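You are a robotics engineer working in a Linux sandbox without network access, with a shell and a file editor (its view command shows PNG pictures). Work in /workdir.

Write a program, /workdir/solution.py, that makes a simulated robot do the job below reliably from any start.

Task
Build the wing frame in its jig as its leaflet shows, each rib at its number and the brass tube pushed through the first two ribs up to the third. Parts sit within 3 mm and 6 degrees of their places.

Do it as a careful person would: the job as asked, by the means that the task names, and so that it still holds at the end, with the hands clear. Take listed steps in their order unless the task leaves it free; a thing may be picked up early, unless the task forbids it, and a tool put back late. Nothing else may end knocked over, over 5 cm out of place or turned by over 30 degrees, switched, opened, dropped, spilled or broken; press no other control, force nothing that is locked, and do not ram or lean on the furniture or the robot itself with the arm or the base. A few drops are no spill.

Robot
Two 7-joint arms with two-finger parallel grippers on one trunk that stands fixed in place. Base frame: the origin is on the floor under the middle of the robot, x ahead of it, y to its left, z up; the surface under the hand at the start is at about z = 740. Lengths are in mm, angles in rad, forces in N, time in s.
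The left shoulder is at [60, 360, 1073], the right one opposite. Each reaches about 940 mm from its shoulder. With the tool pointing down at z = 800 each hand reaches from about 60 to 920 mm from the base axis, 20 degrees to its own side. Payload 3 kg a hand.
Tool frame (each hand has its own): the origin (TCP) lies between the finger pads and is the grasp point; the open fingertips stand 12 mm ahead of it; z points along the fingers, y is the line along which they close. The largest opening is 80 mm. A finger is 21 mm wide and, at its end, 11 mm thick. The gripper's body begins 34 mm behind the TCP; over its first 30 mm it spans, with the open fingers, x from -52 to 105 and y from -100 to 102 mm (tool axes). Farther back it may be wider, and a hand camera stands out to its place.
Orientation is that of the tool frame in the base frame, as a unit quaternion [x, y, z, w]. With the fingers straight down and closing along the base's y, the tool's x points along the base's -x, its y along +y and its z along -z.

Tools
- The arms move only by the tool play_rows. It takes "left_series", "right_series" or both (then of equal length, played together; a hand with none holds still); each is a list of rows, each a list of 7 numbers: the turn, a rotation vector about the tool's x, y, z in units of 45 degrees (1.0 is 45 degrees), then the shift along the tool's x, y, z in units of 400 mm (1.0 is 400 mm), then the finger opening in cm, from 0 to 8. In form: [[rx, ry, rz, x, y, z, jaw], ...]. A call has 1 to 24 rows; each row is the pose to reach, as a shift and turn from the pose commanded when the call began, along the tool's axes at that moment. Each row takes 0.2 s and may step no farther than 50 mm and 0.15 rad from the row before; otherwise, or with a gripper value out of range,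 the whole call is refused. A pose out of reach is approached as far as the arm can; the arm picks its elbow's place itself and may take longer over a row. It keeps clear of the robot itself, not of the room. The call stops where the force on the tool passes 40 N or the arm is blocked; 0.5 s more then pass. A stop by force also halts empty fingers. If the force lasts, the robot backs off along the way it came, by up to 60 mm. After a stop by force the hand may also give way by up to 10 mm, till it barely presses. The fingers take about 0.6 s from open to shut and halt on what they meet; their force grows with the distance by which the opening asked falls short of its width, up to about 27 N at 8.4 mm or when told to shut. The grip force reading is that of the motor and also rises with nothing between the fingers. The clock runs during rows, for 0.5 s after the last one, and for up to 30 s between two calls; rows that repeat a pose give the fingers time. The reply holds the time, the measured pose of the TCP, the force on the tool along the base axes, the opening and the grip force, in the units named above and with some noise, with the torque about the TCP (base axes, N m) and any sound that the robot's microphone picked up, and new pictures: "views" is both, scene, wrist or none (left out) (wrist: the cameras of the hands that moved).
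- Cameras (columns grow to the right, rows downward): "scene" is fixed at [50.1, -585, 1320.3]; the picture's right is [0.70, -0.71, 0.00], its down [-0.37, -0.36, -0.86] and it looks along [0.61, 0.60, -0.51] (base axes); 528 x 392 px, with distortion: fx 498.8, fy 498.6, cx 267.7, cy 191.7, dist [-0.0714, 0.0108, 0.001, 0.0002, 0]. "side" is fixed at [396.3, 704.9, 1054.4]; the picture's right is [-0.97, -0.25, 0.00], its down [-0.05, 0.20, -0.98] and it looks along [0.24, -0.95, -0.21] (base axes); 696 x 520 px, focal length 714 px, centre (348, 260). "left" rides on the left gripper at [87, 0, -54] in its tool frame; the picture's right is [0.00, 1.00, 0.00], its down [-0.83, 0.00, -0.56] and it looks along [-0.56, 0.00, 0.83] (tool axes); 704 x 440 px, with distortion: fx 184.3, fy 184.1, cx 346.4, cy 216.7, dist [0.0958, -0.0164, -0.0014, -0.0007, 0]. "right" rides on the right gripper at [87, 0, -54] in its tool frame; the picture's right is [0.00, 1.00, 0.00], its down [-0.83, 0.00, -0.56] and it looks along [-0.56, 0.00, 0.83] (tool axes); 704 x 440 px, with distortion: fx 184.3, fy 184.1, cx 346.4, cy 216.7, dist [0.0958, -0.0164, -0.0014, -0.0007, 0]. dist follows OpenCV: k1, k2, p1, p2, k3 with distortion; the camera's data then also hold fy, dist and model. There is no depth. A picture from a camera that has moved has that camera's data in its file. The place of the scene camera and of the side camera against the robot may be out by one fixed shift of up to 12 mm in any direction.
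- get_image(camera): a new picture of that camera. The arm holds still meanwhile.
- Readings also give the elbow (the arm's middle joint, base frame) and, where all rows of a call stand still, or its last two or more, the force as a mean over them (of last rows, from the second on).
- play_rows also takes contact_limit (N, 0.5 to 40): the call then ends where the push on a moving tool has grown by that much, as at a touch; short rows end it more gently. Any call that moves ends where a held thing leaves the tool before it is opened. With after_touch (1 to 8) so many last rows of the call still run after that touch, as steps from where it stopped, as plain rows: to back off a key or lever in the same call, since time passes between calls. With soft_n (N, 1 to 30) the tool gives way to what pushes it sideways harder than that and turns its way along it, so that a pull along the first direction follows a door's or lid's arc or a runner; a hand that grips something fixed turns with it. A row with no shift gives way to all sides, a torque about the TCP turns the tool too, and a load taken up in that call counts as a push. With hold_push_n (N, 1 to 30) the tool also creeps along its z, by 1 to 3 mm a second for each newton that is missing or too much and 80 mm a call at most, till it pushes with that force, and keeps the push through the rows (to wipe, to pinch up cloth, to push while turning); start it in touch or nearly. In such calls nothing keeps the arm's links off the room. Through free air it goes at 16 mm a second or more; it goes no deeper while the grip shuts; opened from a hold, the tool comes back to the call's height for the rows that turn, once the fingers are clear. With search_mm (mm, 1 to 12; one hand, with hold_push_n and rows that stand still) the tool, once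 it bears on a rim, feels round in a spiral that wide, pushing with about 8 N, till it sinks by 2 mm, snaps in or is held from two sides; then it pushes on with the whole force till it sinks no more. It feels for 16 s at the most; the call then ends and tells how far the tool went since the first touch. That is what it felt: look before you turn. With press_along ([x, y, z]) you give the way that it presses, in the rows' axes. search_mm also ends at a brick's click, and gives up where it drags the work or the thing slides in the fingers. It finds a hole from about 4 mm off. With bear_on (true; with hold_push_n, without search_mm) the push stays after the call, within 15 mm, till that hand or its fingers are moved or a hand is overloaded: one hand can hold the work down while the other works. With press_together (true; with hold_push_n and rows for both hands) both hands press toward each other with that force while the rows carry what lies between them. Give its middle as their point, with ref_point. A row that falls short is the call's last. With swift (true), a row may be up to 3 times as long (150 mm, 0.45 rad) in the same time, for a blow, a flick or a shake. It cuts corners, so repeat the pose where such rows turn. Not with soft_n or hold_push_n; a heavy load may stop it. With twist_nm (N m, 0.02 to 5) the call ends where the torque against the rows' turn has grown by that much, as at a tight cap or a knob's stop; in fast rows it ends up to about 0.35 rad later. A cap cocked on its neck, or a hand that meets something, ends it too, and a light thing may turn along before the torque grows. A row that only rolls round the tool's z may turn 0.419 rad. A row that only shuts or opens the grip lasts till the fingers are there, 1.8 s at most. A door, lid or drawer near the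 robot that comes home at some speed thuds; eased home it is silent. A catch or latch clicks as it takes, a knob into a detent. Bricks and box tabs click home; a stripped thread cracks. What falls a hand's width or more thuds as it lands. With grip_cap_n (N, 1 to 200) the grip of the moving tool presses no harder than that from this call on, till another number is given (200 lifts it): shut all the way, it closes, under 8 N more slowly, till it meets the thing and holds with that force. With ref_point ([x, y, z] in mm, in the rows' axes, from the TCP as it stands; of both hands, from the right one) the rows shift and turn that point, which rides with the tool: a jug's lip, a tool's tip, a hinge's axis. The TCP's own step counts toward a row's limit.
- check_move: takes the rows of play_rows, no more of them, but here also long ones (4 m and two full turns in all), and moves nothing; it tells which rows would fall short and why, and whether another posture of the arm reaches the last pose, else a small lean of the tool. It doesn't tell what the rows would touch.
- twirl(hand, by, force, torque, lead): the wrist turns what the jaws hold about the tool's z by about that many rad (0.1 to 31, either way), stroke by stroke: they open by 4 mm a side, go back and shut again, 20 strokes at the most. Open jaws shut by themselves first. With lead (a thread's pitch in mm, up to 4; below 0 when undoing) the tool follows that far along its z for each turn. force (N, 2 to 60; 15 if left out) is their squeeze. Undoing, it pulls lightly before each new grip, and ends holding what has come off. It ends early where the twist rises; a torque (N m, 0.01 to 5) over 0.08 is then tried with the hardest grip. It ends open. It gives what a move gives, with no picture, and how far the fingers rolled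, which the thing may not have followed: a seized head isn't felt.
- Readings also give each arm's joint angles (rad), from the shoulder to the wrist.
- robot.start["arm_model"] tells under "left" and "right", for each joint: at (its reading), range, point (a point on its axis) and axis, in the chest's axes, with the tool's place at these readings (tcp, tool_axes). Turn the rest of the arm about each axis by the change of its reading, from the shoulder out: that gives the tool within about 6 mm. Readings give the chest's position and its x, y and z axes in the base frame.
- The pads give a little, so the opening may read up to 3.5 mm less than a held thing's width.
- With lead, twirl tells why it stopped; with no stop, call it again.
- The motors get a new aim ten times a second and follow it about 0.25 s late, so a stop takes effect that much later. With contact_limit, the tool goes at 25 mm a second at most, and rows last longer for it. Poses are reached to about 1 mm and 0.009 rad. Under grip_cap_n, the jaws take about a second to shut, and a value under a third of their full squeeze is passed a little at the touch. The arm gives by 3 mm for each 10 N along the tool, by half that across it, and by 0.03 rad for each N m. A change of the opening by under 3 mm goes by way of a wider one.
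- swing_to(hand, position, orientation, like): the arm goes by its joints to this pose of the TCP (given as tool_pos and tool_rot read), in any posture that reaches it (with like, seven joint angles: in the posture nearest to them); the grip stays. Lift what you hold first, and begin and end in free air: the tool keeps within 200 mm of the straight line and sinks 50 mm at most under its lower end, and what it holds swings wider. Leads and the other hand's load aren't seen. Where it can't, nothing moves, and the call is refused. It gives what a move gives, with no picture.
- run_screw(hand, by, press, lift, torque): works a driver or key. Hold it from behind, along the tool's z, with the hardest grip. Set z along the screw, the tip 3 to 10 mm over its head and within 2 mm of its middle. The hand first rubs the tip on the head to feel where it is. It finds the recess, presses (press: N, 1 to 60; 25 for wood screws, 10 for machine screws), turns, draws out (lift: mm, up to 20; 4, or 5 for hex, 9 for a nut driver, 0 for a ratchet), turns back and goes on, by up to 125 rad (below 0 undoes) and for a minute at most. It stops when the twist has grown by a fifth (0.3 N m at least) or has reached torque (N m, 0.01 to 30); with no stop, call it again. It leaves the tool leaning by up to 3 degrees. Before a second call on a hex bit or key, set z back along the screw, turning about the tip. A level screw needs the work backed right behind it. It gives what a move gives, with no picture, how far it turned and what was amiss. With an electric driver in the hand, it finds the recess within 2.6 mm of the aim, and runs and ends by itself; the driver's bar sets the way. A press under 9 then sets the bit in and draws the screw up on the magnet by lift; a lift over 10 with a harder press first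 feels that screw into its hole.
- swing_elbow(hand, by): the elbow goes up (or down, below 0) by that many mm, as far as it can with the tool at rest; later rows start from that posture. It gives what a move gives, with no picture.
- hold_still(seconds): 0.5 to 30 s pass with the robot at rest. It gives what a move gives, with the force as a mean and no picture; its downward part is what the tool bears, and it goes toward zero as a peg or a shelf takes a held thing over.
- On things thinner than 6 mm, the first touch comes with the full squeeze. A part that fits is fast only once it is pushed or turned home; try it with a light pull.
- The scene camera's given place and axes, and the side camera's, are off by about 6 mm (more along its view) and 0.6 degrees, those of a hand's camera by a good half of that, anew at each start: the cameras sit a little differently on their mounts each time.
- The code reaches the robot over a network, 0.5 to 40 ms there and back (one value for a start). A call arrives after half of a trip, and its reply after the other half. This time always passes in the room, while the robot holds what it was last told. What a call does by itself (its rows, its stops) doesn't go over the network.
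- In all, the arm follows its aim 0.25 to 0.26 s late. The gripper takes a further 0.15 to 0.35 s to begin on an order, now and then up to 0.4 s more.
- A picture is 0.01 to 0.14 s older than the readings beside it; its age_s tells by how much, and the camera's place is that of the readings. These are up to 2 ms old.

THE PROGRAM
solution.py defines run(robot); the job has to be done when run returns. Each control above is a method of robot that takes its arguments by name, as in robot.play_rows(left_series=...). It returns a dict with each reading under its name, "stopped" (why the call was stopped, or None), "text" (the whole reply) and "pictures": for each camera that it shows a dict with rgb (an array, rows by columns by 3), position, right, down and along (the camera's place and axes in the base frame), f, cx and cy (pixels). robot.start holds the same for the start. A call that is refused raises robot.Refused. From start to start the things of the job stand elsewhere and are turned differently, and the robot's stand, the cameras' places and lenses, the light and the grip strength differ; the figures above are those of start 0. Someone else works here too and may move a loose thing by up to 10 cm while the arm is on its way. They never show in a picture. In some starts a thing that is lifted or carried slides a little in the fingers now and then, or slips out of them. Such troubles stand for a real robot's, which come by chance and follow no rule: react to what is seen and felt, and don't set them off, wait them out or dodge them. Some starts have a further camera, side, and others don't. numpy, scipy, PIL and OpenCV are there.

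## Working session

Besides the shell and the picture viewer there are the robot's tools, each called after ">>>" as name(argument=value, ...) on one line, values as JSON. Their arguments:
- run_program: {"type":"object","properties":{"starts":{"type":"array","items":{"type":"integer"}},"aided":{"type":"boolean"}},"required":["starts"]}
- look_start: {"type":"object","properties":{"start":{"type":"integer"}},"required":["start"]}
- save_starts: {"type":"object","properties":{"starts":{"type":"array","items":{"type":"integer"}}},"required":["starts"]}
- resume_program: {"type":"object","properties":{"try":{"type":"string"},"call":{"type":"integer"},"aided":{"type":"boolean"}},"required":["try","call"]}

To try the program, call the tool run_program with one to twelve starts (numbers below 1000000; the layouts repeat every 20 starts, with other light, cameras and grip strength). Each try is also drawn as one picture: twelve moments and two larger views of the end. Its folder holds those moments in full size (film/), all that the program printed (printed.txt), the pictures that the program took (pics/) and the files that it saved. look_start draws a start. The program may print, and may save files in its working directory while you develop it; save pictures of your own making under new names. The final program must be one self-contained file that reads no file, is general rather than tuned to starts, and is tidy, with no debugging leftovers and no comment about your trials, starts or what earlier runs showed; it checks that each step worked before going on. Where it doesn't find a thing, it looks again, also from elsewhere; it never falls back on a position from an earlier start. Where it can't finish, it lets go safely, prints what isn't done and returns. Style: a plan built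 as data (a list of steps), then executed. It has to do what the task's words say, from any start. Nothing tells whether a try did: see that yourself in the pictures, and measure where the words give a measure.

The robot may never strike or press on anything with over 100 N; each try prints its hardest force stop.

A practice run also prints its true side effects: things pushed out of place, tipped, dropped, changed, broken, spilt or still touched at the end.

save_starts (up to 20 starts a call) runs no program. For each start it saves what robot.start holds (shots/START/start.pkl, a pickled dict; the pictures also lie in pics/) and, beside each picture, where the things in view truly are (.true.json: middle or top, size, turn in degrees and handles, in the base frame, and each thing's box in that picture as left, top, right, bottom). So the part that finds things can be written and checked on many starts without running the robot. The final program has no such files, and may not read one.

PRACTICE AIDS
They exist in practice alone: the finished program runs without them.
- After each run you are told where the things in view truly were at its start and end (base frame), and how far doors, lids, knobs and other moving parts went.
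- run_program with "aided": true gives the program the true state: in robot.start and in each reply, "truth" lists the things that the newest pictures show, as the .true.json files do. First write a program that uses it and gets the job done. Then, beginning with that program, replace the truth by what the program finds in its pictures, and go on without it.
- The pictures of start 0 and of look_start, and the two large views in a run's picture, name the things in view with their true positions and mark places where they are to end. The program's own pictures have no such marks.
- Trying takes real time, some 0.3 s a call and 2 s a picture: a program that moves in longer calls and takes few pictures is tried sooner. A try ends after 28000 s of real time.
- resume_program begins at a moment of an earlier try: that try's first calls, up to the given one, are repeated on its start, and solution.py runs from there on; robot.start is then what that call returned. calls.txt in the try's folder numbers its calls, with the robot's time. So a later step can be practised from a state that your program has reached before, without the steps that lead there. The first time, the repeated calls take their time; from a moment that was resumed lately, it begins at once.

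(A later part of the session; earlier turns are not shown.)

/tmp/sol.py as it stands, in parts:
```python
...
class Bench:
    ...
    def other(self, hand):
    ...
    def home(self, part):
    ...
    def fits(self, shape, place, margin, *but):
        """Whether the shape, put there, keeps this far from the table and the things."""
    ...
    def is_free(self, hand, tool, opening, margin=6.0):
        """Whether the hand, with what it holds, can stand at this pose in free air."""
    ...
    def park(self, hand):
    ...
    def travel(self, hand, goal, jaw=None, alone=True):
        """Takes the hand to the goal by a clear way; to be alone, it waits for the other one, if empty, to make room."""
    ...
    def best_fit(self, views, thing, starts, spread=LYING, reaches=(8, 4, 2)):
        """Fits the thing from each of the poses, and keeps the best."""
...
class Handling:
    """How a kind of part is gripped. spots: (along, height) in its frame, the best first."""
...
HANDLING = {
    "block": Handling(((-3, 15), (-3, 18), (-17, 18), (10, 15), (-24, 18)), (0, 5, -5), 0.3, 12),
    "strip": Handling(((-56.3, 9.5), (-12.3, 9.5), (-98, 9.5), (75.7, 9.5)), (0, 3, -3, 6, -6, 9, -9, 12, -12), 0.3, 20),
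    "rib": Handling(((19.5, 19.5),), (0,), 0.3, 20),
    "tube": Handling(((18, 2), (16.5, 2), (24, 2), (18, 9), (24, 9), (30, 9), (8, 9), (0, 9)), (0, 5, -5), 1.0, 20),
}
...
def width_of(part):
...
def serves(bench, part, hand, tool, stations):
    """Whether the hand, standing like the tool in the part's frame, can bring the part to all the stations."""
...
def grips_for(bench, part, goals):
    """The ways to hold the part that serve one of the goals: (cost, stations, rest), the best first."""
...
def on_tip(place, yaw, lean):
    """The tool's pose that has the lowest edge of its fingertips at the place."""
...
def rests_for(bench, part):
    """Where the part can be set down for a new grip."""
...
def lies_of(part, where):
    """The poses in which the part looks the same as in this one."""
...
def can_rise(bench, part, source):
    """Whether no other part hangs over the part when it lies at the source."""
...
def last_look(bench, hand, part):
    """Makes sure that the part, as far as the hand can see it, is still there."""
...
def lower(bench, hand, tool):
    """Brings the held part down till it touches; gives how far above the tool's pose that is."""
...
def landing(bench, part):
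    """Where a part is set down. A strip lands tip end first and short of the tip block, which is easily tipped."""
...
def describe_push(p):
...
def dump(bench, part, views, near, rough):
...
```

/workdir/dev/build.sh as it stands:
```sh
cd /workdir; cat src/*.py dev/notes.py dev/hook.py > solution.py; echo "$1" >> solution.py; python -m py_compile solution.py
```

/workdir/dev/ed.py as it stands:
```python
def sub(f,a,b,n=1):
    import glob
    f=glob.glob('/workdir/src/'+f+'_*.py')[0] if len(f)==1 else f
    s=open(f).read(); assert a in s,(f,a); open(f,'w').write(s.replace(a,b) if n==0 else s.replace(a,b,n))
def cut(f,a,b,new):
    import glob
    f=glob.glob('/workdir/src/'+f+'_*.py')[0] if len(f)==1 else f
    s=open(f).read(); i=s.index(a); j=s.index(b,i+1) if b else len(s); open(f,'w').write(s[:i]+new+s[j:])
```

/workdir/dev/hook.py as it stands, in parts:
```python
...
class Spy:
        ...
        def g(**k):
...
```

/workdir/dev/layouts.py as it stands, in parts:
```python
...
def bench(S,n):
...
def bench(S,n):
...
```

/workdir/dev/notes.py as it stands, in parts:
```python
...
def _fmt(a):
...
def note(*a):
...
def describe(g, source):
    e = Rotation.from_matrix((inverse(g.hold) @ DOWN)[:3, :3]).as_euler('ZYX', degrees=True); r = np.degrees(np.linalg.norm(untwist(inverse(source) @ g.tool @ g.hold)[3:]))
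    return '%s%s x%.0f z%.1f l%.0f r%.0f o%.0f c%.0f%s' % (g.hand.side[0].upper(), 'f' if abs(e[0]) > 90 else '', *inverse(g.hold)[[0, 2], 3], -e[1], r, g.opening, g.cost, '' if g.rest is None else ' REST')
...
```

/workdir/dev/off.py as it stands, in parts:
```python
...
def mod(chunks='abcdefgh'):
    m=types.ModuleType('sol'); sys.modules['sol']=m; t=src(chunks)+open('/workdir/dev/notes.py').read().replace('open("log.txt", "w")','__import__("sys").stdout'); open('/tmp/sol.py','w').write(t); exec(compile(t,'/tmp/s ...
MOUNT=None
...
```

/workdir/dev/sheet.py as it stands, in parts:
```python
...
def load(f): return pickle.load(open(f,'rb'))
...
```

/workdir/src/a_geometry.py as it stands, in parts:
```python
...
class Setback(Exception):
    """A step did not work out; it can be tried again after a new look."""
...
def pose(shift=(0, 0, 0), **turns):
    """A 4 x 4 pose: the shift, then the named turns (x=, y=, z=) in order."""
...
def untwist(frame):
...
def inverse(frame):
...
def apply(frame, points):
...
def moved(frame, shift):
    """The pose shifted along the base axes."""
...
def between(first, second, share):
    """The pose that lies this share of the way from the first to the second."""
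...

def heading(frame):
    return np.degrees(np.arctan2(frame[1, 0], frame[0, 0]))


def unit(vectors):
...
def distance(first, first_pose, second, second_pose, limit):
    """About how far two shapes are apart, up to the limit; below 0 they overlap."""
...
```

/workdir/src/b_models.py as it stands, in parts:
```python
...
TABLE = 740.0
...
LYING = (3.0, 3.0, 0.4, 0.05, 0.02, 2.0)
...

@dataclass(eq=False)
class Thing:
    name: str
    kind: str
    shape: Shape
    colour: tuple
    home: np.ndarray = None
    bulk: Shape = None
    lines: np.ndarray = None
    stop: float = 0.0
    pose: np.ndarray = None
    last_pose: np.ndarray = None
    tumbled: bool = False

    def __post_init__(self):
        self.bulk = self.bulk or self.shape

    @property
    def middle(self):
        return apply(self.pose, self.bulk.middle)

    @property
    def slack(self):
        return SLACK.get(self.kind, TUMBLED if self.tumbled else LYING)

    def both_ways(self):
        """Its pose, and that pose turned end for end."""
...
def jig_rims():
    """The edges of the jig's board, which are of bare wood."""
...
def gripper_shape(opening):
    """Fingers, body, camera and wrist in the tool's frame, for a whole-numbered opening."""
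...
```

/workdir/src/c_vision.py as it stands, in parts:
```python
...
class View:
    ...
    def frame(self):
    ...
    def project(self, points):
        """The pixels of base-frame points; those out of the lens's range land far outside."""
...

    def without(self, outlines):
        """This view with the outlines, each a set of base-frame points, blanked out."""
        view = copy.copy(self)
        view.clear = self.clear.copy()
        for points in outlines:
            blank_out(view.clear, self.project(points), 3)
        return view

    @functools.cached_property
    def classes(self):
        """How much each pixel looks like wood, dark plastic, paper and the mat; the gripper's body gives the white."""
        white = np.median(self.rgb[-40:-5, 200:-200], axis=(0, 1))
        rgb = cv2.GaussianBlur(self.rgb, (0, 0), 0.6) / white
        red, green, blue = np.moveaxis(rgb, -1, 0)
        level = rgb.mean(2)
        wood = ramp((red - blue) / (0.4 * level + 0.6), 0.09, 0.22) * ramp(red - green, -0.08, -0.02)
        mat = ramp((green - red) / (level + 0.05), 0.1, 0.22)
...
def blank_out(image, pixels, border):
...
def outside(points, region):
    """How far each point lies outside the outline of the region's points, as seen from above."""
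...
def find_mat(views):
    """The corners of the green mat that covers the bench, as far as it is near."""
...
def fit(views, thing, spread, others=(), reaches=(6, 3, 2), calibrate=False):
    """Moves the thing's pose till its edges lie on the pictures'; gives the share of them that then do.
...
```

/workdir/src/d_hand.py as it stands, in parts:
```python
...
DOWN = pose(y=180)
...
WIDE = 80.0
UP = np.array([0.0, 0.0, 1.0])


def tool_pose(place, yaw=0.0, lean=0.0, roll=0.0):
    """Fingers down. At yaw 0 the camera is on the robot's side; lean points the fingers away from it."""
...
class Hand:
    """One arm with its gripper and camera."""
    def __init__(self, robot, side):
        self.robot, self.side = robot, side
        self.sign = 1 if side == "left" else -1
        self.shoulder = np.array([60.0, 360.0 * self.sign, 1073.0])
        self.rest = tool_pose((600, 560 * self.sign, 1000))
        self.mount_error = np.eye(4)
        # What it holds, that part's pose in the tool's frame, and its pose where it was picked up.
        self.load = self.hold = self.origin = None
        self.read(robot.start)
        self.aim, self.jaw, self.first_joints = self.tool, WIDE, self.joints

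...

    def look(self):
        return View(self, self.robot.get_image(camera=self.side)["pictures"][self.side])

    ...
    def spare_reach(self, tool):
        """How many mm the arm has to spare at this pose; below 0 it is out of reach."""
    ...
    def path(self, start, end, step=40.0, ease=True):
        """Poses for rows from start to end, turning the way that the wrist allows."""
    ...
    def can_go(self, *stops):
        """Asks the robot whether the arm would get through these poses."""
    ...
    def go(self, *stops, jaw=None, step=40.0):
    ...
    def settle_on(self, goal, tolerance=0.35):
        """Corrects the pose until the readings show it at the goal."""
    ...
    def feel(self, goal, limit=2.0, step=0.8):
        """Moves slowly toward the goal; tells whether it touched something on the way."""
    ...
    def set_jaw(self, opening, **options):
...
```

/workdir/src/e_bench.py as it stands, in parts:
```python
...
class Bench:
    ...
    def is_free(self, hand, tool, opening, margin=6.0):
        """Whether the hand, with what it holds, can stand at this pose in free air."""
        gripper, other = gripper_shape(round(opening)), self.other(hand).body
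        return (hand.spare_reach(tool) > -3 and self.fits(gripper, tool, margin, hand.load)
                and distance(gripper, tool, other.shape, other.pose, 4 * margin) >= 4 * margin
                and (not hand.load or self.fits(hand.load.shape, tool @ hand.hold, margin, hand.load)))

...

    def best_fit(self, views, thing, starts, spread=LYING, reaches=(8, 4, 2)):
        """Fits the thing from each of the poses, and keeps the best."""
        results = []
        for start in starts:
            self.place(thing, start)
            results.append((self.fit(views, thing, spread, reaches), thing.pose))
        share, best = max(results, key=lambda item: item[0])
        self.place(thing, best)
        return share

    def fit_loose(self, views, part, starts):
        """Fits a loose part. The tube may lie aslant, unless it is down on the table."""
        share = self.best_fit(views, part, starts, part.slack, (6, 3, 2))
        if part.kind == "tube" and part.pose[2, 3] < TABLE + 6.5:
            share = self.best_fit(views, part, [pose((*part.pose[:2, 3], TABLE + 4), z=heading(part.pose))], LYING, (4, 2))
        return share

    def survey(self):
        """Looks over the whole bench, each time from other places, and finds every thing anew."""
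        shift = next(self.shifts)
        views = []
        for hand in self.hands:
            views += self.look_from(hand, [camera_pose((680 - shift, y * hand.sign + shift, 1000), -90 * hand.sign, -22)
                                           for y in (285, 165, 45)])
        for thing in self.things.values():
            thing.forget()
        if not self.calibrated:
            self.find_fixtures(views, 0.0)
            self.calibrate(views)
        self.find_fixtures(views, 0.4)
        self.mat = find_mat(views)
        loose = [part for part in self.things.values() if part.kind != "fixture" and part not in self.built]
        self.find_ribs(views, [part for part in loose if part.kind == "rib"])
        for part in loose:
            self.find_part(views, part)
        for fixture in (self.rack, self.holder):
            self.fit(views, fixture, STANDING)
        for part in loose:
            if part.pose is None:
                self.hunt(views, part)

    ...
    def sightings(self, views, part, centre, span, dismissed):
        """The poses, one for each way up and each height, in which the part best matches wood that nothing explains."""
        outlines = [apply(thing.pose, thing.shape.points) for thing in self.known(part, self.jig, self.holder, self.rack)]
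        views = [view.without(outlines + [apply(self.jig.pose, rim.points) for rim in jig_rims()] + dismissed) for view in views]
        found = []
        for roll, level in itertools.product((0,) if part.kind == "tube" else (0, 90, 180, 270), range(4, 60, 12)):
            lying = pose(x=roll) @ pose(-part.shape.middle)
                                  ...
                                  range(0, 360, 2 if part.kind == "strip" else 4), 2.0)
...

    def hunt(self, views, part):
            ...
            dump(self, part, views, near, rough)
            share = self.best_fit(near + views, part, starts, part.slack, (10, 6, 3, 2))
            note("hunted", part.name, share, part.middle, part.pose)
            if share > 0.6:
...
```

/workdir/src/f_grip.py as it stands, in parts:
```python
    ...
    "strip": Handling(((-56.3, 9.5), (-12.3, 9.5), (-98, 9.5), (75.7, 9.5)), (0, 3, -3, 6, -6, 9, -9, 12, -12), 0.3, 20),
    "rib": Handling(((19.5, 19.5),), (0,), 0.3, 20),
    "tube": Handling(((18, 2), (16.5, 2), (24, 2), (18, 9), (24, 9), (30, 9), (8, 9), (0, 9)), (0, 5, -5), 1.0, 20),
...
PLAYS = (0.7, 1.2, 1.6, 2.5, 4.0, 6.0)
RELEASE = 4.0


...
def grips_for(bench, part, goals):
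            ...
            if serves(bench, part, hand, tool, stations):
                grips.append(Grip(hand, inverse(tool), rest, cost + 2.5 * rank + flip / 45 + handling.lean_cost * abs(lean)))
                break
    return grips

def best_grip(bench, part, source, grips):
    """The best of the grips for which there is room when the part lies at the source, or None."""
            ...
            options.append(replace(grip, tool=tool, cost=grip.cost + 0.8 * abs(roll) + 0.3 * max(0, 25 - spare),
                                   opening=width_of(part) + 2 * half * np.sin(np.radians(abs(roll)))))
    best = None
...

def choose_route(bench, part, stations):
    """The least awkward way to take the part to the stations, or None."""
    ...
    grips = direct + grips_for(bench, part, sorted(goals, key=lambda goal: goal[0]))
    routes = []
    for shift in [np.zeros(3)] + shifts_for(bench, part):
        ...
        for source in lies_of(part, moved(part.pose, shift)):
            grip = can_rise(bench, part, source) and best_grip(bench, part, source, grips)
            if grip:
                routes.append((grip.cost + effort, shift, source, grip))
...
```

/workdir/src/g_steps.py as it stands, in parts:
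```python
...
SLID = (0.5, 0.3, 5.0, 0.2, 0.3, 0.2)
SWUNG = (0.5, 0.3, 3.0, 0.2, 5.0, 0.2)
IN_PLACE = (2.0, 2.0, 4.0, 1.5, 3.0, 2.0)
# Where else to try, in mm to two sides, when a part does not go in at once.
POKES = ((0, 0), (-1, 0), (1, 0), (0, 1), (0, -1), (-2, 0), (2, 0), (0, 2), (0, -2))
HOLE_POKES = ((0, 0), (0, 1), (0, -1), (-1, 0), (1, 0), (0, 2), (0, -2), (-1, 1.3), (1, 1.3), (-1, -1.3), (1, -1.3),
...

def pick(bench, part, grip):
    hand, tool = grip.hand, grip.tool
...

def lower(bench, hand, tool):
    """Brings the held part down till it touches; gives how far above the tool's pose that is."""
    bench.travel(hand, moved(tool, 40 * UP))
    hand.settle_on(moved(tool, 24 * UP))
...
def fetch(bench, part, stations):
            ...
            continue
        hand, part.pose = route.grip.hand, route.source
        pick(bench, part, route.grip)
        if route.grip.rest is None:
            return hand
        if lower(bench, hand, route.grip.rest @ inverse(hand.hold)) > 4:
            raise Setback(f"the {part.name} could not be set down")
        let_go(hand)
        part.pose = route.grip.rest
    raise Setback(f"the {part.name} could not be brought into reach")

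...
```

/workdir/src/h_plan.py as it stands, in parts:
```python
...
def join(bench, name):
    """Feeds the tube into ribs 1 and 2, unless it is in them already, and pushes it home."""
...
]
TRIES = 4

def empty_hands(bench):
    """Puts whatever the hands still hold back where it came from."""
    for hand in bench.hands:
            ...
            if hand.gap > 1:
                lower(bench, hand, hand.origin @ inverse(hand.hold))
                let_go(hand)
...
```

```bash
cd /workdir/dev; cat > ik.py <<'EOF'
from off import *
from layouts import Rb
from scipy.spatial.transform import Rotation as R
S=mod('abcde')
AM=pickle.load(open('/workdir/shots/0/start.pkl','rb'))['arm_model']
class Arm:
    def __init__(s,side):
        m=AM[side]; s.at=np.array(m['at']); s.rng=np.array(m['range']); s.pt=np.array(m['point'])+(0,0,1073.3); s.ax=S.unit(np.array(m['axis']))
        s.T=S.pose(np.array(m['tcp'])+(0,0,1073.3)); s.T[:3,:3]=R.from_matrix(np.array(m['tool_axes']).T).as_matrix()
    def fk(s,q):
        M=np.eye(4); P=[];A=[]
        for p,a,d in zip(s.pt,s.ax,q-s.at):
            P.append(M[:3,:3]@p+M[:3,3]);A.append(M[:3,:3]@a)
            E=np.eye(4); E[:3,:3]=cv2.Rodrigues(a*d)[0]; E[:3,3]=p-E[:3,:3]@p; M=M@E
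        T=M@s.T; P=np.array(P);A=np.array(A)
        return T,np.vstack([np.cross(A,T[:3,3]-P).T/300,A.T]),P
    def track(s,q,tools):
        mid=s.rng.mean(1); half=np.ptp(s.rng,axis=1)/2; worst=9
        for G in tools:
            for _ in range(3):
                T,J,P=s.fk(q); e=np.r_[(G-T)[:3,3]/300,cv2.Rodrigues(G[:3,:3]@T[:3,:3].T)[0].ravel()]
                Jp=J.T@np.linalg.inv(J@J.T+1e-3*np.eye(6)); u=(q-mid)/half
                q=np.clip(q+Jp@e+(np.eye(7)-Jp@J)@(-0.15*u**5-0.01*(q-s.at)),*s.rng.T)
            worst=min(worst,np.min(half-abs(q-mid)))
        T,J,P=s.fk(q); err=np.linalg.norm(S.untwist(S.inverse(T)@G)/[300,300,300,1,1,1])
        return q,(worst if err<0.01 else -1),P
if __name__=='__main__':
    h=S.Hand(Rb,'right'); a=Arm('right'); q0,_,_=a.track(a.at,h.path(a.T,h.rest))
    for X in (520,580):
      Rs=R.random(1500,random_state=1); data=[]
      for r in Rs:
        G=S.pose((X,-15,960)); G[:3,:3]=r.as_matrix()
        if G[2,2]>0.4 or G[1,2]<-0.6: data.append(-1); continue
        q,w,P=a.track(q0,h.path(h.rest,G,60,ease=False)); data.append(w if P[3,2]>850 else -1)
      data=np.array(data); ok=data>0.1; print(X,ok.mean())
      best=[]
      for yaw in range(-90,121,15):
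        for lean in range(-30,61,15):
          for roll in range(0,91,15):
            I=S.tool_pose((0,0,0),yaw,lean,roll); ang=np.degrees((R.from_matrix(I[:3,:3]).inv()*Rs).magnitude())
            best.append((ok[ang<70].mean(),ok[ang<50].mean(),yaw,lean,roll,np.round(I[:3,2],2)))
      for b in sorted(best,key=lambda b:-b[0])[:6]: print(b)
      pickle.dump((Rs,data),open('/tmp/ik%d.pkl'%X,'wb'))
EOF
time python ik.py
```

```text
520 0.36933333333333335
(np.float64(0.9850746268656716), np.float64(1.0), 75, 30, 30, array([-0.37,  0.55, -0.75]))
(np.float64(0.9844961240310077), np.float64(1.0), 45, 0, 45, array([-0.5 ,  0.5 , -0.71]))
(np.float64(0.9844961240310077), np.float64(1.0), 60, 15, 30, array([-0.32,  0.44, -0.84]))
(np.float64(0.9782608695652174), np.float64(1.0), 45, 15, 45, array([-0.37,  0.63, -0.68]))
(np.float64(0.9779411764705882), np.float64(1.0), 60, 15, 45, array([-0.52,  0.51, -0.68]))
(np.float64(0.9774436090225563), np.float64(1.0), 90, 30, 15, array([-0.26,  0.48, -0.84]))
580 0.34
(np.float64(0.9496402877697842), np.float64(1.0), 15, 0, 45, array([-0.18,  0.68, -0.71]))
(np.float64(0.9453125), np.float64(1.0), 0, -15, 45, array([-0.18,  0.71, -0.68]))
(np.float64(0.935251798561151), np.float64(0.9782608695652174), 15, 0, 30, array([-0.13,  0.48, -0.87]))
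(np.float64(0.9343065693430657), np.float64(1.0), 15, -15, 45, array([-0.36,  0.64, -0.68]))
(np.float64(0.9307692307692308), np.float64(1.0), 30, 15, 45, array([-0.2 ,  0.7 , -0.68]))
(np.float64(0.9285714285714286), np.float64(1.0), 0, -30, 45, array([-0.35,  0.71, -0.61]))
real	2m0.033s
user	1m57.771s
sys	0m0.716s
```

```bash
cd /workdir/dev; cat > /tmp/e2.py <<'EOF'
from ed import *
# ---- bench
sub('e','''        gripper, other = gripper_shape(round(opening)), self.other(hand).body
        return (hand.spare_reach(tool) > -3 and self.fits(gripper, tool, margin, hand.load)
                and distance(gripper, tool, other.shape, other.pose, 4 * margin) >= 4 * margin
''','''        gripper, other = gripper_shape(round(opening)), self.other(hand)
        return (hand.spare_reach(tool) > -3 and self.fits(gripper, tool, margin, hand.load)
                and (not other.load or distance(gripper, tool, gripper_shape(round(other.gap)), other.tool, 8) >= 8)
''')
cut('d','    @property\n    def body','    def look(self)','')
sub('d','        self.mount_error = np.eye(4)\n','        self.offer = tool_pose(EXCHANGE, -35 * self.sign, 0, -45 * self.sign)\n        self.mount_error = np.eye(4)\n')
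sub('d','UP = np.array([0.0, 0.0, 1.0])\n','UP = np.array([0.0, 0.0, 1.0])\n# Where a part is passed from one hand to the other.\nEXCHANGE = np.array([520.0, 0.0, 960.0])\n')
sub('e','        self.mat = find_mat(views)\n','        self.mat = np.maximum(find_mat(views), (0, self.jig.pose[1, 3] - 240, 0))\n')
cut('c','    def without','    @functools.cached_property','''    def masked(self, border, outlines):
        """This view with all blanked out that lies beyond the border or within the outlines, given as base-frame points."""
        view, inside = copy.copy(self), np.zeros_like(self.clear)
        rim = np.linspace(border, np.roll(border, -1, 0), 20, axis=1).reshape(-1, 3)
        cv2.fillPoly(inside, [np.int32(self.project(rim))], 1)
        view.clear = self.clear * cv2.erode(inside, np.ones((9, 9)))
        for points in outlines:
            blank_out(view.clear, self.project(points), 3)
        return view

''')
sub('e','''        views = [view.without(outlines + [apply(self.jig.pose, rim.points) for rim in jig_rims()] + dismissed) for view in views]
''','''        outlines += [apply(self.jig.pose, rim.points) for rim in jig_rims()] + dismissed
        views = [view.masked(self.mat, outlines) for view in views]
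''')
cut('e','    def best_fit','    def fit_loose','''    def best_fit(self, views, thing, starts, spread=LYING, reaches=(8, 4, 2), favoured=None):
        """Fits the thing from each of the poses and keeps the best; of two alike, the one turned more like the favoured."""
        results = []
        for start in starts:
            self.place(thing, start)
            share = self.fit(views, thing, spread, reaches)
            results.append((share - (0 if favoured is None else angle_between(favoured, thing.pose) / 2000), share, thing.pose))
        _, share, best = max(results, key=lambda item: item[0])
        self.place(thing, best)
        return share

''')
sub('e','part.slack, (10, 6, 3, 2))\n            note("hunted"','part.slack, (10, 6, 3, 2), part.last_pose)\n            note("hunted"')
sub('a','def heading(frame):','''def angle_between(first, second):
    return np.degrees(np.linalg.norm(untwist(inverse(first) @ second)[3:]))


def heading(frame):''')

# ---- grips
sub('f','''"rib": Handling(((19.5, 19.5),), (0,), 0.3, 20),''','''"rib": Handling(((19.5, 19.5),), (0, 8, -8, 16, -16, 24, -24), 0.3, 20),''')
sub('f','RELEASE = 4.0\n','''# How much wider than the part the fingers open to let go of it, and to take it from the other hand.
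RELEASE, RECEIVE = 4.0, 20.0
''')
cut('f','@dataclass\nclass Grip','@dataclass\nclass Push','''@dataclass
class Grip:
    """hold: the part's pose in the tool's frame.

    Not every grip can take the part to its place: it may have to be set down at a rest for a better one or,
    from a makeshift grip, be passed to the other hand.
    """
    hand: Hand
    hold: np.ndarray
    width: float
    cost: float = 0.0
    rest: np.ndarray = None
    makeshift: bool = False
    tool: np.ndarray = None
    opening: float = 0.0


''')
sub('f','''                grips.append(Grip(hand, inverse(tool), rest, cost + 2.5 * rank + flip / 45 + handling.lean_cost * abs(lean)))
''','''                cost += 2.5 * rank + flip / 45 + handling.lean_cost * abs(lean)
                grips.append(Grip(hand, inverse(tool), width_of(part), cost, rest))
''')
sub('f','opening=width_of(part) + 2 * half','opening=grip.width + 2 * half')
sub('f','def best_grip(','''def spots_along(part, count):
    return np.linspace(part.shape.low[0] + 14, part.shape.high[0] - 14, count)


def clasps(bench, part, tool, cost):
    """Makeshift grips by either hand standing about like the tool in the part's frame; none if it would slip off."""
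    points = apply(inverse(tool), part.shape.points)
    abreast = points[np.abs(points[:, 0]) < 9]
    within = abreast[abreast[:, 2] < 10.2, 1]
    if len(within) < 4 or np.ptp(within) < 0.9 * np.ptp(abreast[:, 1]):
        return []
    hold, width = moved(inverse(tool), (0, -(within.min() + within.max()) / 2, 0)), np.ptp(within)
    if distance(gripper_shape(round(width + RECEIVE)), np.eye(4), part.shape, hold, 3) < 3:
        return []
    return [Grip(hand, hold, width, cost, makeshift=True) for hand in bench.hands]


def makeshift_grips(bench, part, stations):
    """Grips from above on a part that lies any way up. Some may happen to do for taking it to the stations."""
    grips = []
    for turn in (turn for turn in range(0, 360, 90) if (part.pose @ pose(x=turn))[2, 2] > 0.6):
        points = apply(pose(x=-turn), part.shape.points)
        for along, depth, lean, flip in itertools.product(
                spots_along(part, 9), (12, 8, 6, 4.6, 3.8, 3, 2.3), (0, 15, -15, 30, -30), (0, 180)):
            top = points[np.abs(points[:, 0] - along) < 9, 2].max()
            tool = pose(x=turn) @ on_tip((along, 0, top - depth), flip, lean)
            for grip in clasps(bench, part, tool, 12 + 0.1 * abs(along) + 25 / depth + 0.3 * abs(lean) + flip / 45):
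                ready = not turn and serves(bench, part, grip.hand, inverse(grip.hold), stations)
                grips.append(replace(grip, makeshift=not ready, cost=grip.cost + 15 * (not ready)))
    return grips


def meeting(first, second):
    """How two hands can have their grips on a part at once: the turn of their wrists and its pose, or None."""
    ends = [grip.hand.offer @ grip.hold for grip in (first, second)]
    strain, tools = angle_between(*ends) / 2, [inverse(grip.hold) for grip in (first, second)]
    shapes = [gripper_shape(round(grip.width + RECEIVE)) for grip in (first, second)]
    if first.hand is second.hand or strain > 62 or distance(shapes[0], tools[0], shapes[1], tools[1], 10) < 10:
        return None
    place = between(*ends, 0.5)
    return strain, moved(place, EXCHANGE - apply(place, (tools[0] + tools[1])[:3, 3] / 2))


def handovers(bench, giver, goals):
    """Ways to pass on a part toward one of the goal grips, the shortest first: the next grip and the part's pose."""
    part, spares = giver.load, []
    for along, lean, flip in itertools.product(spots_along(part, 7), range(0, 360, 45), (0, 180)):
        spares += clasps(bench, part, tool_pose((along, 0, part.shape.middle[2]), flip, lean), 0.1 * abs(along))
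    for _ in range(3):
        options = [(grip, *met) for grip in goals if (met := meeting(Grip(giver, giver.hold, giver.gap), grip))]
        for grip, _, place in sorted(options, key=lambda option: option[0].cost + 0.3 * option[1])[:8]:
            yield grip, place
        goals = [spare for spare in spares if any(meeting(spare, goal) for goal in goals)]


def free_spot(bench, hand):
    """A pose in which the held part can be left on the mat, upright if the hand can hold it so."""
    part, lying = hand.load, np.eye(4) if hand.hold[2, 2] < -0.8 else DOWN @ hand.hold
    lowest = min(apply(lying, part.shape.corners)[:, 2].min(),
                 apply(lying @ inverse(hand.hold), gripper_shape(round(hand.gap)).corners)[:, 2].min())
    for margin, x, y, yaw in itertools.product((25, 10, 3), range(400, 800, 15), range(-300, 450, 25), (0, 90, -90)):
        spot = pose((x, y, TABLE + 1 - lowest), z=yaw) @ lying
        if (outside(apply(spot, part.shape.corners), bench.mat).max() < -8
                and bench.is_free(hand, spot @ inverse(hand.hold), hand.gap + RELEASE, margin)):
            return moved(spot, -UP)
    raise Setback(f"there is no room to put the {part.name} down")


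def best_grip(''')
cut('f','def choose_route','    routes = []','''def proper_grips(bench, part, stations):
    """The grips that take the part to the stations, at once or by way of a rest."""
    direct = grips_for(bench, part, [(0, stations, None)])
    goals = []
    for rest in rests_for(bench, part):
        onward = [best_grip(bench, part, lie, direct) for lie in lies_of(part, rest)]
        if any(onward):
            goals.append((6 + min(grip.cost for grip in onward if grip), [rest], rest))
    return direct + grips_for(bench, part, sorted(goals, key=lambda goal: goal[0]))


def choose_route(bench, part, stations):
    """The least awkward way to take the part to the stations, or None."""
    grips = proper_grips(bench, part, stations)
''')
sub('f','''            grip = can_rise(bench, part, source) and best_grip(bench, part, source, grips)
''','''            spare = makeshift_grips(bench, part, stations) if part.tumbled and not shift.any() else []
            grip = can_rise(bench, part, source) and best_grip(bench, part, source, grips + spare)
''')

# ---- steps
cut('g','def pick(','def lower(','''def grasp(part, grip):
    """Feels its way to the part from 25 mm off and shuts the fingers on it."""
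    hand, tool = grip.hand, grip.tool
    before = tool @ pose((0, 0, -25))
    hand.settle_on(before)
    if hand.feel(tool, 2.5, 1.5) and (inverse(tool) @ hand.tool)[2, 3] < -2.5:
        note("blocked", inverse(tool) @ hand.tool, hand.force)
        hand.go(before)
        raise Setback(f"the fingers met something beside the {part.name}")
    hand.settle_on(tool)
    hand.set_jaw(0, grip_cap_n=HANDLING[part.kind].force)
    middle = (inverse(grip.hold)[0, 3], 0, part.shape.high[2] / 2)
    offset = apply(inverse(hand.tool) @ part.pose, middle) - apply(grip.hold, middle)
    note("gripped", part.name, hand.gap, grip.width, offset, hand.force)
    if not max(0.7, grip.width - 4) < hand.gap < grip.width + 1.5:
        hand.set_jaw(round(grip.opening))
        hand.go(before)
        raise Setback(f"the fingers missed the {part.name}")
    hand.load, hand.hold, hand.origin = part, moved(grip.hold, offset * (1, 0, 1)), part.pose


def pick(bench, part, grip):
    hand = grip.hand
    bench.travel(hand, moved(grip.tool @ pose((0, 0, -25)), 15 * UP), round(grip.opening))
    last_look(bench, hand, part)
    grasp(part, grip)
    hand.go(moved(hand.aim, 35 * UP), step=10.0)


def measure_hold(bench, hand, views, spread):
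    """Finds how the held part lies in the fingers, between which it may have swung."""
    part = hand.load
    starts = [hand.tool @ pose(y=swing) @ hand.hold for swing in (0, 10, -10, 22, -22)]
    share = bench.best_fit(views, part, starts, spread, (12, 8, 4, 2), starts[0])
    note("MEASURED", part.name, share, inverse(starts[0]) @ part.pose)
    if share < 0.4:
        part.pose = starts[0]
        raise Setback(f"the {part.name} cannot be made out in the hand")
    hand.hold = inverse(hand.tool) @ part.pose


def hand_over(bench, giver, grip, place):
    """Has the other hand take the part at the place; tells whether it did, as a close look may rule the grip out."""
    part, taker, opening = giver.load, grip.hand, grip.width + RECEIVE
    bench.travel(giver, place @ inverse(giver.hold))
    views = [giver.look()]
    for back in (150, 80):
        bench.travel(taker, part.pose @ inverse(grip.hold) @ pose((0, 0, -back)), opening)
        views.append(taker.look())
        measure_hold(bench, giver, views, SWAYED)
    if not meeting(Grip(giver, giver.hold, giver.gap - 4), replace(grip, width=grip.width - 4)):
        return False
    try:
        grasp(part, replace(grip, tool=part.pose @ inverse(grip.hold), opening=opening))
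        giver.load = taker.origin = None
        giver.set_jaw(giver.gap + 12)
    finally:
        empty = giver if taker.load else taker
        empty.go(empty.aim @ pose((0, 0, -90)), step=15.0)
    measure_hold(bench, taker, [giver.look(), taker.look()], PASSED)
    return True


def regrip(bench, grip, goals):
    """Passes a part from hand to hand till it is held by one of the goal grips; gives that grip."""
    for _ in range(7):
        if not grip.makeshift:
            return grip
        giver = grip.hand
        bench.park(bench.other(giver))
        way = next(((taken, place) for taken, place in handovers(bench, giver, goals)
                    if giver.can_go(place @ inverse(giver.hold))
                    and taken.hand.can_go(*(place @ inverse(taken.hold) @ pose((0, 0, -back)) for back in (150, 0)))), None)
        if not way:
            break
        note("handover", describe(way[0], None), way[0].makeshift, way[1] @ inverse(giver.hold), way[1] @ inverse(way[0].hold))
        if hand_over(bench, giver, *way):
            grip = way[0]
    raise Setback(f"the hands find no way to turn the {grip.hand.load.name}")


def let_go(hand):
    hand.load = None
    hand.set_jaw(hand.gap + 1 + RELEASE)
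    hand.go(moved(hand.aim, 35 * UP), step=10.0)


''')
sub('g','''        hand, part.pose = route.grip.hand, route.source
        pick(bench, part, route.grip)
        if route.grip.rest is None:
            return hand
        if lower(bench, hand, route.grip.rest @ inverse(hand.hold)) > 4:
            raise Setback(f"the {part.name} could not be set down")
        let_go(hand)
        part.pose = route.grip.rest
''','''        part.pose = route.source
        pick(bench, part, route.grip)
        grip = regrip(bench, route.grip, proper_grips(bench, part, stations))
        part.tumbled = False
        if grip.rest is None:
            return grip.hand
        if lower(bench, grip.hand, grip.rest) > 4:
            raise Setback(f"the {part.name} could not be set down")
        let_go(grip.hand)
        part.pose = grip.rest
''')
sub('g','''def lower(bench, hand, tool):
    """Brings the held part down till it touches; gives how far above the tool's pose that is."""
''','''def lower(bench, hand, place):
    """Brings the held part down till it touches; gives how far above the place that is."""
    tool = place @ inverse(hand.hold)
''')
sub('g','SWUNG = (0.5, 0.3, 3.0, 0.2, 5.0, 0.2)\n','SWUNG = (0.5, 0.3, 3.0, 0.2, 5.0, 0.2)\nSWAYED = (4.0, 4.0, 4.0, 12.0, 10.0, 10.0)\nPASSED = (2.0, 0.1, 2.0, 0.3, 4.0, 0.2)\n')
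sub('h','lower(bench, hand, hand.origin @ inverse(hand.hold))','lower(bench, hand, free_spot(bench, hand) if hand.origin is None else hand.origin)')
sub('h','Puts whatever the hands still hold back where it came from.','Puts whatever the hands still hold back where it came from, or on the mat.')
sub('h','TRIES = 4','TRIES = 6')
sub('/workdir/dev/notes.py',"r = np.degrees(np.linalg.norm(untwist(inverse(source) @ g.tool @ g.hold)[3:]))","r = 0 if source is None else np.degrees(np.linalg.norm(untwist(inverse(source) @ g.tool @ g.hold)[3:]))\n    if g.makeshift or abs(e[2]) > 1: return '%s MAKESHIFT %s w%.1f r%.0f o%.0f c%.0f' % (g.hand.side[0].upper(), _fmt(inverse(g.hold) @ DOWN), g.width, r, g.opening, g.cost)")
EOF
PYTHONPATH=. python /tmp/e2.py; cd ..; sh dev/build.sh ''; python --version; grep -n "origin" src/*.py
```

```text
Python 3.13.15
src/a_geometry.py:132:    def hit(self, origin, rays):
src/a_geometry.py:134:        towards = self.centres - origin
src/a_geometry.py:139:        crossing = -(planes[..., :3] @ origin + planes[..., 3]) / rate
src/d_hand.py:34:        self.load = self.hold = self.origin = None
src/g_steps.py:110:    hand.load, hand.hold, hand.origin = part, moved(grip.hold, offset * (1, 0, 1)), part.pose
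src/g_steps.py:146:        giver.load = taker.origin = None
src/h_plan.py:67:                lower(bench, hand, free_spot(bench, hand) if hand.origin is None else hand.origin)
```

```bash
cd /workdir/dev; cat > t54.py <<'EOF'
from layouts import *
import ik
S=mod('abcdefg'); pose=S.pose
S.note=lambda *a: None
rng=np.random.default_rng(int(sys.argv[1]))
arms={s:ik.Arm(s) for s in ('left','right')}
def feas(h,*stops):
    a=arms[h.side]; q,_,_=a.track(a.at,h.path(a.T,h.aim,60,ease=False)); tools=[]
    for s,e in zip((h.aim,*stops),stops): tools+=h.path(s,e,60,ease=False)
    return a.track(q,tools)[1]
for nm,roll in (('rib 1',90),('rib 1',-90),('rib 7',90),('rib 7',-90),('rib 4',90),('tip block',180),('tip block',90),('upper spar',0),('upper spar',90),('leading edge',-90),('trailing edge',0),('trailing edge',180),('tube',0)):
    B=bench(S,int(rng.integers(20))); p=B.things[nm]; p.tumbled=True
    for h in B.hands: h.aim=h.tool=h.rest
    for _ in range(5000):
        L=pose((rng.uniform(420,750),rng.uniform(-200,250),0),z=rng.uniform(0,360),x=roll); L[2,3]=740-S.apply(L,p.shape.corners)[:,2].min()
        if B.fits(p.shape,S.moved(L,2*S.UP),15,p): break
    p.pose=L; home=B.home(p); st=[home,S.landing(B,p)] if nm!='tube' else [home@pose((x,0,0)) for x in (42,96)]
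    t=time.time(); r=S.choose_route(B,p,st); txt='%s %d (%.0f %.0f) %.1fs '%(nm,roll,*L[:2,3],time.time()-t)
    if not r: print(txt,'NONE'); continue
    print(txt,S.describe(r.grip,r.source), r.push and S.describe_push(r.push)); g=r.grip; goals=S.proper_grips(B,p,st); h=g.hand; h.aim=h.tool=S.moved(g.tool,35*S.UP)
    while g.makeshift:
        h=g.hand; h.load,h.hold,h.gap=p,g.hold,g.width-1; t=time.time()
        w=next(S.handovers(B,h,goals),None)
        if not w: print('   no handover'); break
        g,place=w; a,b=place@S.inverse(h.hold),place@S.inverse(g.hold)
        print('    ->',S.describe(g,None),'%.1fs'%(time.time()-t),'z',a[:3,2],b[:3,2],'margins %.2f %.2f'%(feas(h,a),feas(g.hand,b@pose((0,0,-150)),b)))
        h.load=None; h.aim=h.tool=h.rest; g.hand.aim=g.hand.tool=b
EOF
time python t54.py 0
```

```text
rib 1 90 (714 220) 1.9s  L MAKESHIFT [4.22 11.00 10.15 | 90.00 0.00 180.00] w20.3 r0 o32 c43 None
   no handover
rib 1 -90 (470 3) 1.5s  L MAKESHIFT [4.22 -11.00 10.15 | 90.00 0.00 -0.00] w20.3 r0 o32 c39 None
    -> R MAKESHIFT [64.72 0.00 10.15 | 180.00 -45.00 -0.00] w4.0 r0 o0 c6 1.6s z [ 0.   -0.64 -0.76] [-0.38  0.71 -0.6 ] margins 0.68 0.98
    -> L x20 z19.5 l0 r0 o0 c0 0.1s z [-0.35  0.92 -0.15] [-0.35 -0.92 -0.15] margins 1.00 0.84
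rib 7 90 (437 -18) 1.2s  R MAKESHIFT [-2.74 11.00 10.15 | -90.00 0.00 0.00] w20.3 r0 o32 c39 None
   no handover
rib 7 -90 (748 227) 1.7s  L MAKESHIFT [-2.74 -11.00 10.15 | 90.00 0.00 -0.00] w20.3 r0 o32 c39 None
   no handover
rib 4 90 (557 131) 1.2s  L MAKESHIFT [4.22 11.00 10.15 | -90.00 0.00 0.00] w20.3 r0 o32 c39 None
    -> R MAKESHIFT [64.00 0.00 10.15 | 0.00 45.00 0.00] w4.0 r0 o0 c6 2.1s z [ 0.   -0.64 -0.76] [-0.38  0.71 -0.6 ] margins 0.69 0.98
    -> L MAKESHIFT [-15.70 -0.00 10.15 | 180.00 0.00 -0.00] w4.0 r0 o0 c2 1.5s z [-0.35  0.92 -0.15] [-0.35 -0.92 -0.15] margins 1.03 0.81
    -> R x20 z19.5 l0 r0 o0 c0 0.1s z [-0. -1. -0.] [0. 1. 0.] margins 0.72 0.70
tip block 180 (736 217) 8.9s  L MAKESHIFT [-9.24 -0.05 -0.00 | 180.00 0.00 0.00] w30.1 r0 o42 c33 None
    -> R MAKESHIFT [25.18 -0.05 9.85 | 0.00 90.00 0.00] w30.1 r0 o0 c3 24.5s z [-0.61 -0.71 -0.35] [-0.61  0.71 -0.35] margins 0.92 0.93
    -> L MAKESHIFT [-24.88 -0.05 9.85 | 180.00 0.00 -0.00] w30.1 r0 o0 c2 23.0s z [-0.61  0.71 -0.35] [-0.61 -0.71 -0.35] margins 1.19 0.91
    -> R x10 z15.0 l0 r0 o0 c8 0.2s z [-0. -1. -0.] [0. 1. 0.] margins 0.72 0.70
tip block 90 (502 -136) 4.9s  L MAKESHIFT [0.15 15.00 9.48 | -90.00 0.00 0.00] w19.0 r0 o31 c32 None
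   no handover
upper spar 0 (449 242) 2.4s  R x-0 z13.4 l0 r0 o20 c21 None
upper spar 90 (460 220) 1.4s  L MAKESHIFT [-0.00 10.00 3.00 | -90.00 0.00 0.00] w6.0 r0 o18 c34 None
    -> R x76 z9.5 l-8 r0 o0 c10 0.1s z [ 0.   -0.7  -0.72] [-0.07  0.72 -0.69] margins 0.44 0.86
leading edge -90 (529 225) 1.5s  R MAKESHIFT [-0.00 -10.00 5.00 | 90.00 0.00 -0.00] w10.0 r0 o22 c34 None
    -> L MAKESHIFT [133.00 0.00 5.00 | 0.00 45.00 0.00] w8.0 r0 o0 c13 1.1s z [ 0.    0.64 -0.76] [-0.38 -0.71 -0.6 ] margins 0.58 1.00
    -> R x-56 z9.5 l0 r0 o0 c0 0.1s z [-0.59 -0.19 -0.79] [ 0.14 -0.08 -0.99] margins 0.96 0.57
trailing edge 0 (484 225) 1.8s  NONE
trailing edge 180 (448 62) 2.0s  L MAKESHIFT [-0.00 -0.00 -7.40 | 180.00 0.00 0.00] w16.0 r0 o28 c36 None
    -> R x-56 z9.5 l0 r0 o0 c0 0.1s z [ 0. -1.  0.] [0. 1. 0.] margins 0.67 0.59
tube 0 (444 152) 5.3s  R x18 z9.0 l0 r0 o20 c11 None<sys>:0: UserWarning: Gimbal lock detected. Setting third angle to zero since it is not possible to uniquely determine all angles.
/workdir/dev/t54.py:26: UserWarning: Gimbal lock detected. Setting third angle to zero since it is not possible to uniquely determine all angles.
  print('    ->',S.describe(g,None),'%.1fs'%(time.time()-t),'z',a[:3,2],b[:3,2],'margins %.2f %.2f'%(feas(h,a),feas(g.hand,b@pose((0,0,-150)),b)))

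real	2m26.766s
user	2m26.524s
sys	0m0.384s
```

```bash
cd /workdir/dev; cat > t55.py <<'EOF'
from layouts import *
S=mod('abcdefg'); pose=S.pose
B=bench(S,3); p=B.things[sys.argv[1]]; R,L=B.hands
for along,glean,flip in ((-2.7,0,0),(-2.7,0,180),(-10,15,0),(-10,-15,180)):
  tool=pose(x=90)@S.on_tip((along,0,-1),flip,glean); g=S.clasps(B,p,tool,0)[0]
  print('giver',along,glean,flip)
  for al in S.spots_along(p,7)[[0,3,5,6]]:
    row=[]
    for fl in (0,180):
      for lean in range(0,360,45):
        c=S.clasps(B,p,S.tool_pose((al,0,p.shape.middle[2]),fl,lean),0)
        if not c: row.append('   --  '); continue
        t=c[1]; st=S.angle_between(R.offer@g.hold,L.offer@t.hold)/2
        d=S.distance(S.gripper_shape(round(g.width+20)),S.inverse(g.hold),S.gripper_shape(round(t.width+20)),S.inverse(t.hold),30)
        row.append('%3.0f/%3.0f'%(st,d))
    print('%4.0f'%al,' '.join(row))
EOF
python t55.py 'rib 7'; python t55.py 'tip block'
```

```text
giver -2.7 0 0
 -10  35/-16  53/-28  73/-33  86/-28  66/-16    --      --      --    66/-16    --      --      --    90/-16  81/-28  73/-33  68/-28
  18  35/-21  53/-30    --      --    66/-21    --      --    24/-14  66/-21  68/-14    --      --    90/-21    --      --    68/-30
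  37  35/-29    --      --      --    66/-29  47/  4  30/  9  24/  4  66/-29  68/  4  73/  9  81/  4  90/-29    --      --      --  
  46  35/-19    --      --      --    66/-19  47/  9  30/ 17  24/  9  66/-19  68/  9  73/ 17  81/  9  90/-19    --      --      --  
giver -2.7 0 180
 -10  66/-16  47/-28  30/-12  24/-28  35/-16    --      --      --    90/-16    --      --      --    66/-16  68/-28  73/-12  81/-28
  18  66/-21  47/-30    --      --    35/-21    --      --    86/-19  90/-21  81/-19    --      --    66/-21    --      --    81/-30
  37  66/-29    --      --      --    35/-29  53/-17  73/-34  86/-17  90/-29  81/-17  73/-34  68/-17  66/-29    --      --      --  
  46  66/-19    --      --      --    35/-19  53/-15  73/-25  86/-15  90/-19  81/-15  73/-25  68/-15  66/-19    --      --      --  
giver -2.7 0 0
 -37  35/-33  53/-16  73/-33  86/-17  66/-33    --      --      --    66/-33    --      --      --    90/-33  81/-17  73/-33  68/-16
   0  35/-15    --      --      --    66/-16    --      --    24/-32  66/-15  68/-32    --      --    90/-16    --      --      --  
  25  35/-28    --      --      --    66/-28  47/ -7  30/ -2  24/ -7  66/-28  68/ -7  73/ -2  81/ -7  90/-28    --      --      --  
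  38  35/-28    --      --      --    66/-28  47/  1  30/  7  24/  1  66/-28  68/  1  73/  7  81/  1  90/-28    --      --      --  
giver -2.7 0 180
 -37  66/-33  47/ -3  30/  3  24/ -3  35/-33    --      --      --    90/-33    --      --      --    66/-33  68/ -3  73/  3  81/ -3
   0  66/-15    --      --      --    35/-16    --      --    86/-32  90/-15  81/-32    --      --    66/-16    --      --      --  
  25  66/-28    --      --      --    35/-28  53/-17  73/-32  86/-16  90/-28  81/-16  73/-32  68/-17  66/-28    --      --      --  
  38  66/-28    --      --      --    35/-28  53/-17  73/-33  86/-16  90/-28  81/-16  73/-33  68/-17  66/-28    --      --      --  
giver -10 15 0
 -37  41/-27  57/-23  75/-33  85/-22  66/-27    --      --      --    59/-27    --      --      --    87/-27  76/-22  67/-33  61/-23
   0  41/-23    --      --      --    66/-23    --      --    31/-18  59/-23  63/-18    --      --    87/-23    --      --      --  
  25  41/-31    --      --      --    66/-31  49/  3  35/  7  31/  3  59/-31  63/  3  71/  7  82/  3  87/-31    --      --      --  
  38  41/-18    --      --      --    66/-18  49/  8  35/ 16  31/  7  59/-18  63/  7  71/ 16  82/  8  87/-18    --      --      --  
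giver -10 -15 180
 -37  66/-27  45/-20  26/ -9  18/-20  30/-27    --      --      --    87/-27    --      --      --    73/-27  73/-20  76/ -9  81/-20
   0  66/-23    --      --      --    30/-23    --      --    88/-18  87/-23  86/-18    --      --    73/-23    --      --      --  
  25  66/-31    --      --      --    30/-31  50/-16  71/-23  88/-15  87/-31  86/-15  80/-23  75/-16  73/-31    --      --      --  
  38  66/-18    --      --      --    30/-18  50/-17  71/-14  88/-15  87/-18  86/-15  80/-14  75/-17  73/-18    --      --      --  Traceback (most recent call last):
  File "/workdir/dev/t55.py", line 5, in <module>
    tool=pose(x=90)@S.on_tip((along,0,-1),flip,glean); g=S.clasps(B,p,tool,0)[0]
                                                         ~~~~~~~~~~~~~~~~~~~~^^^
IndexError: list index out of range
```

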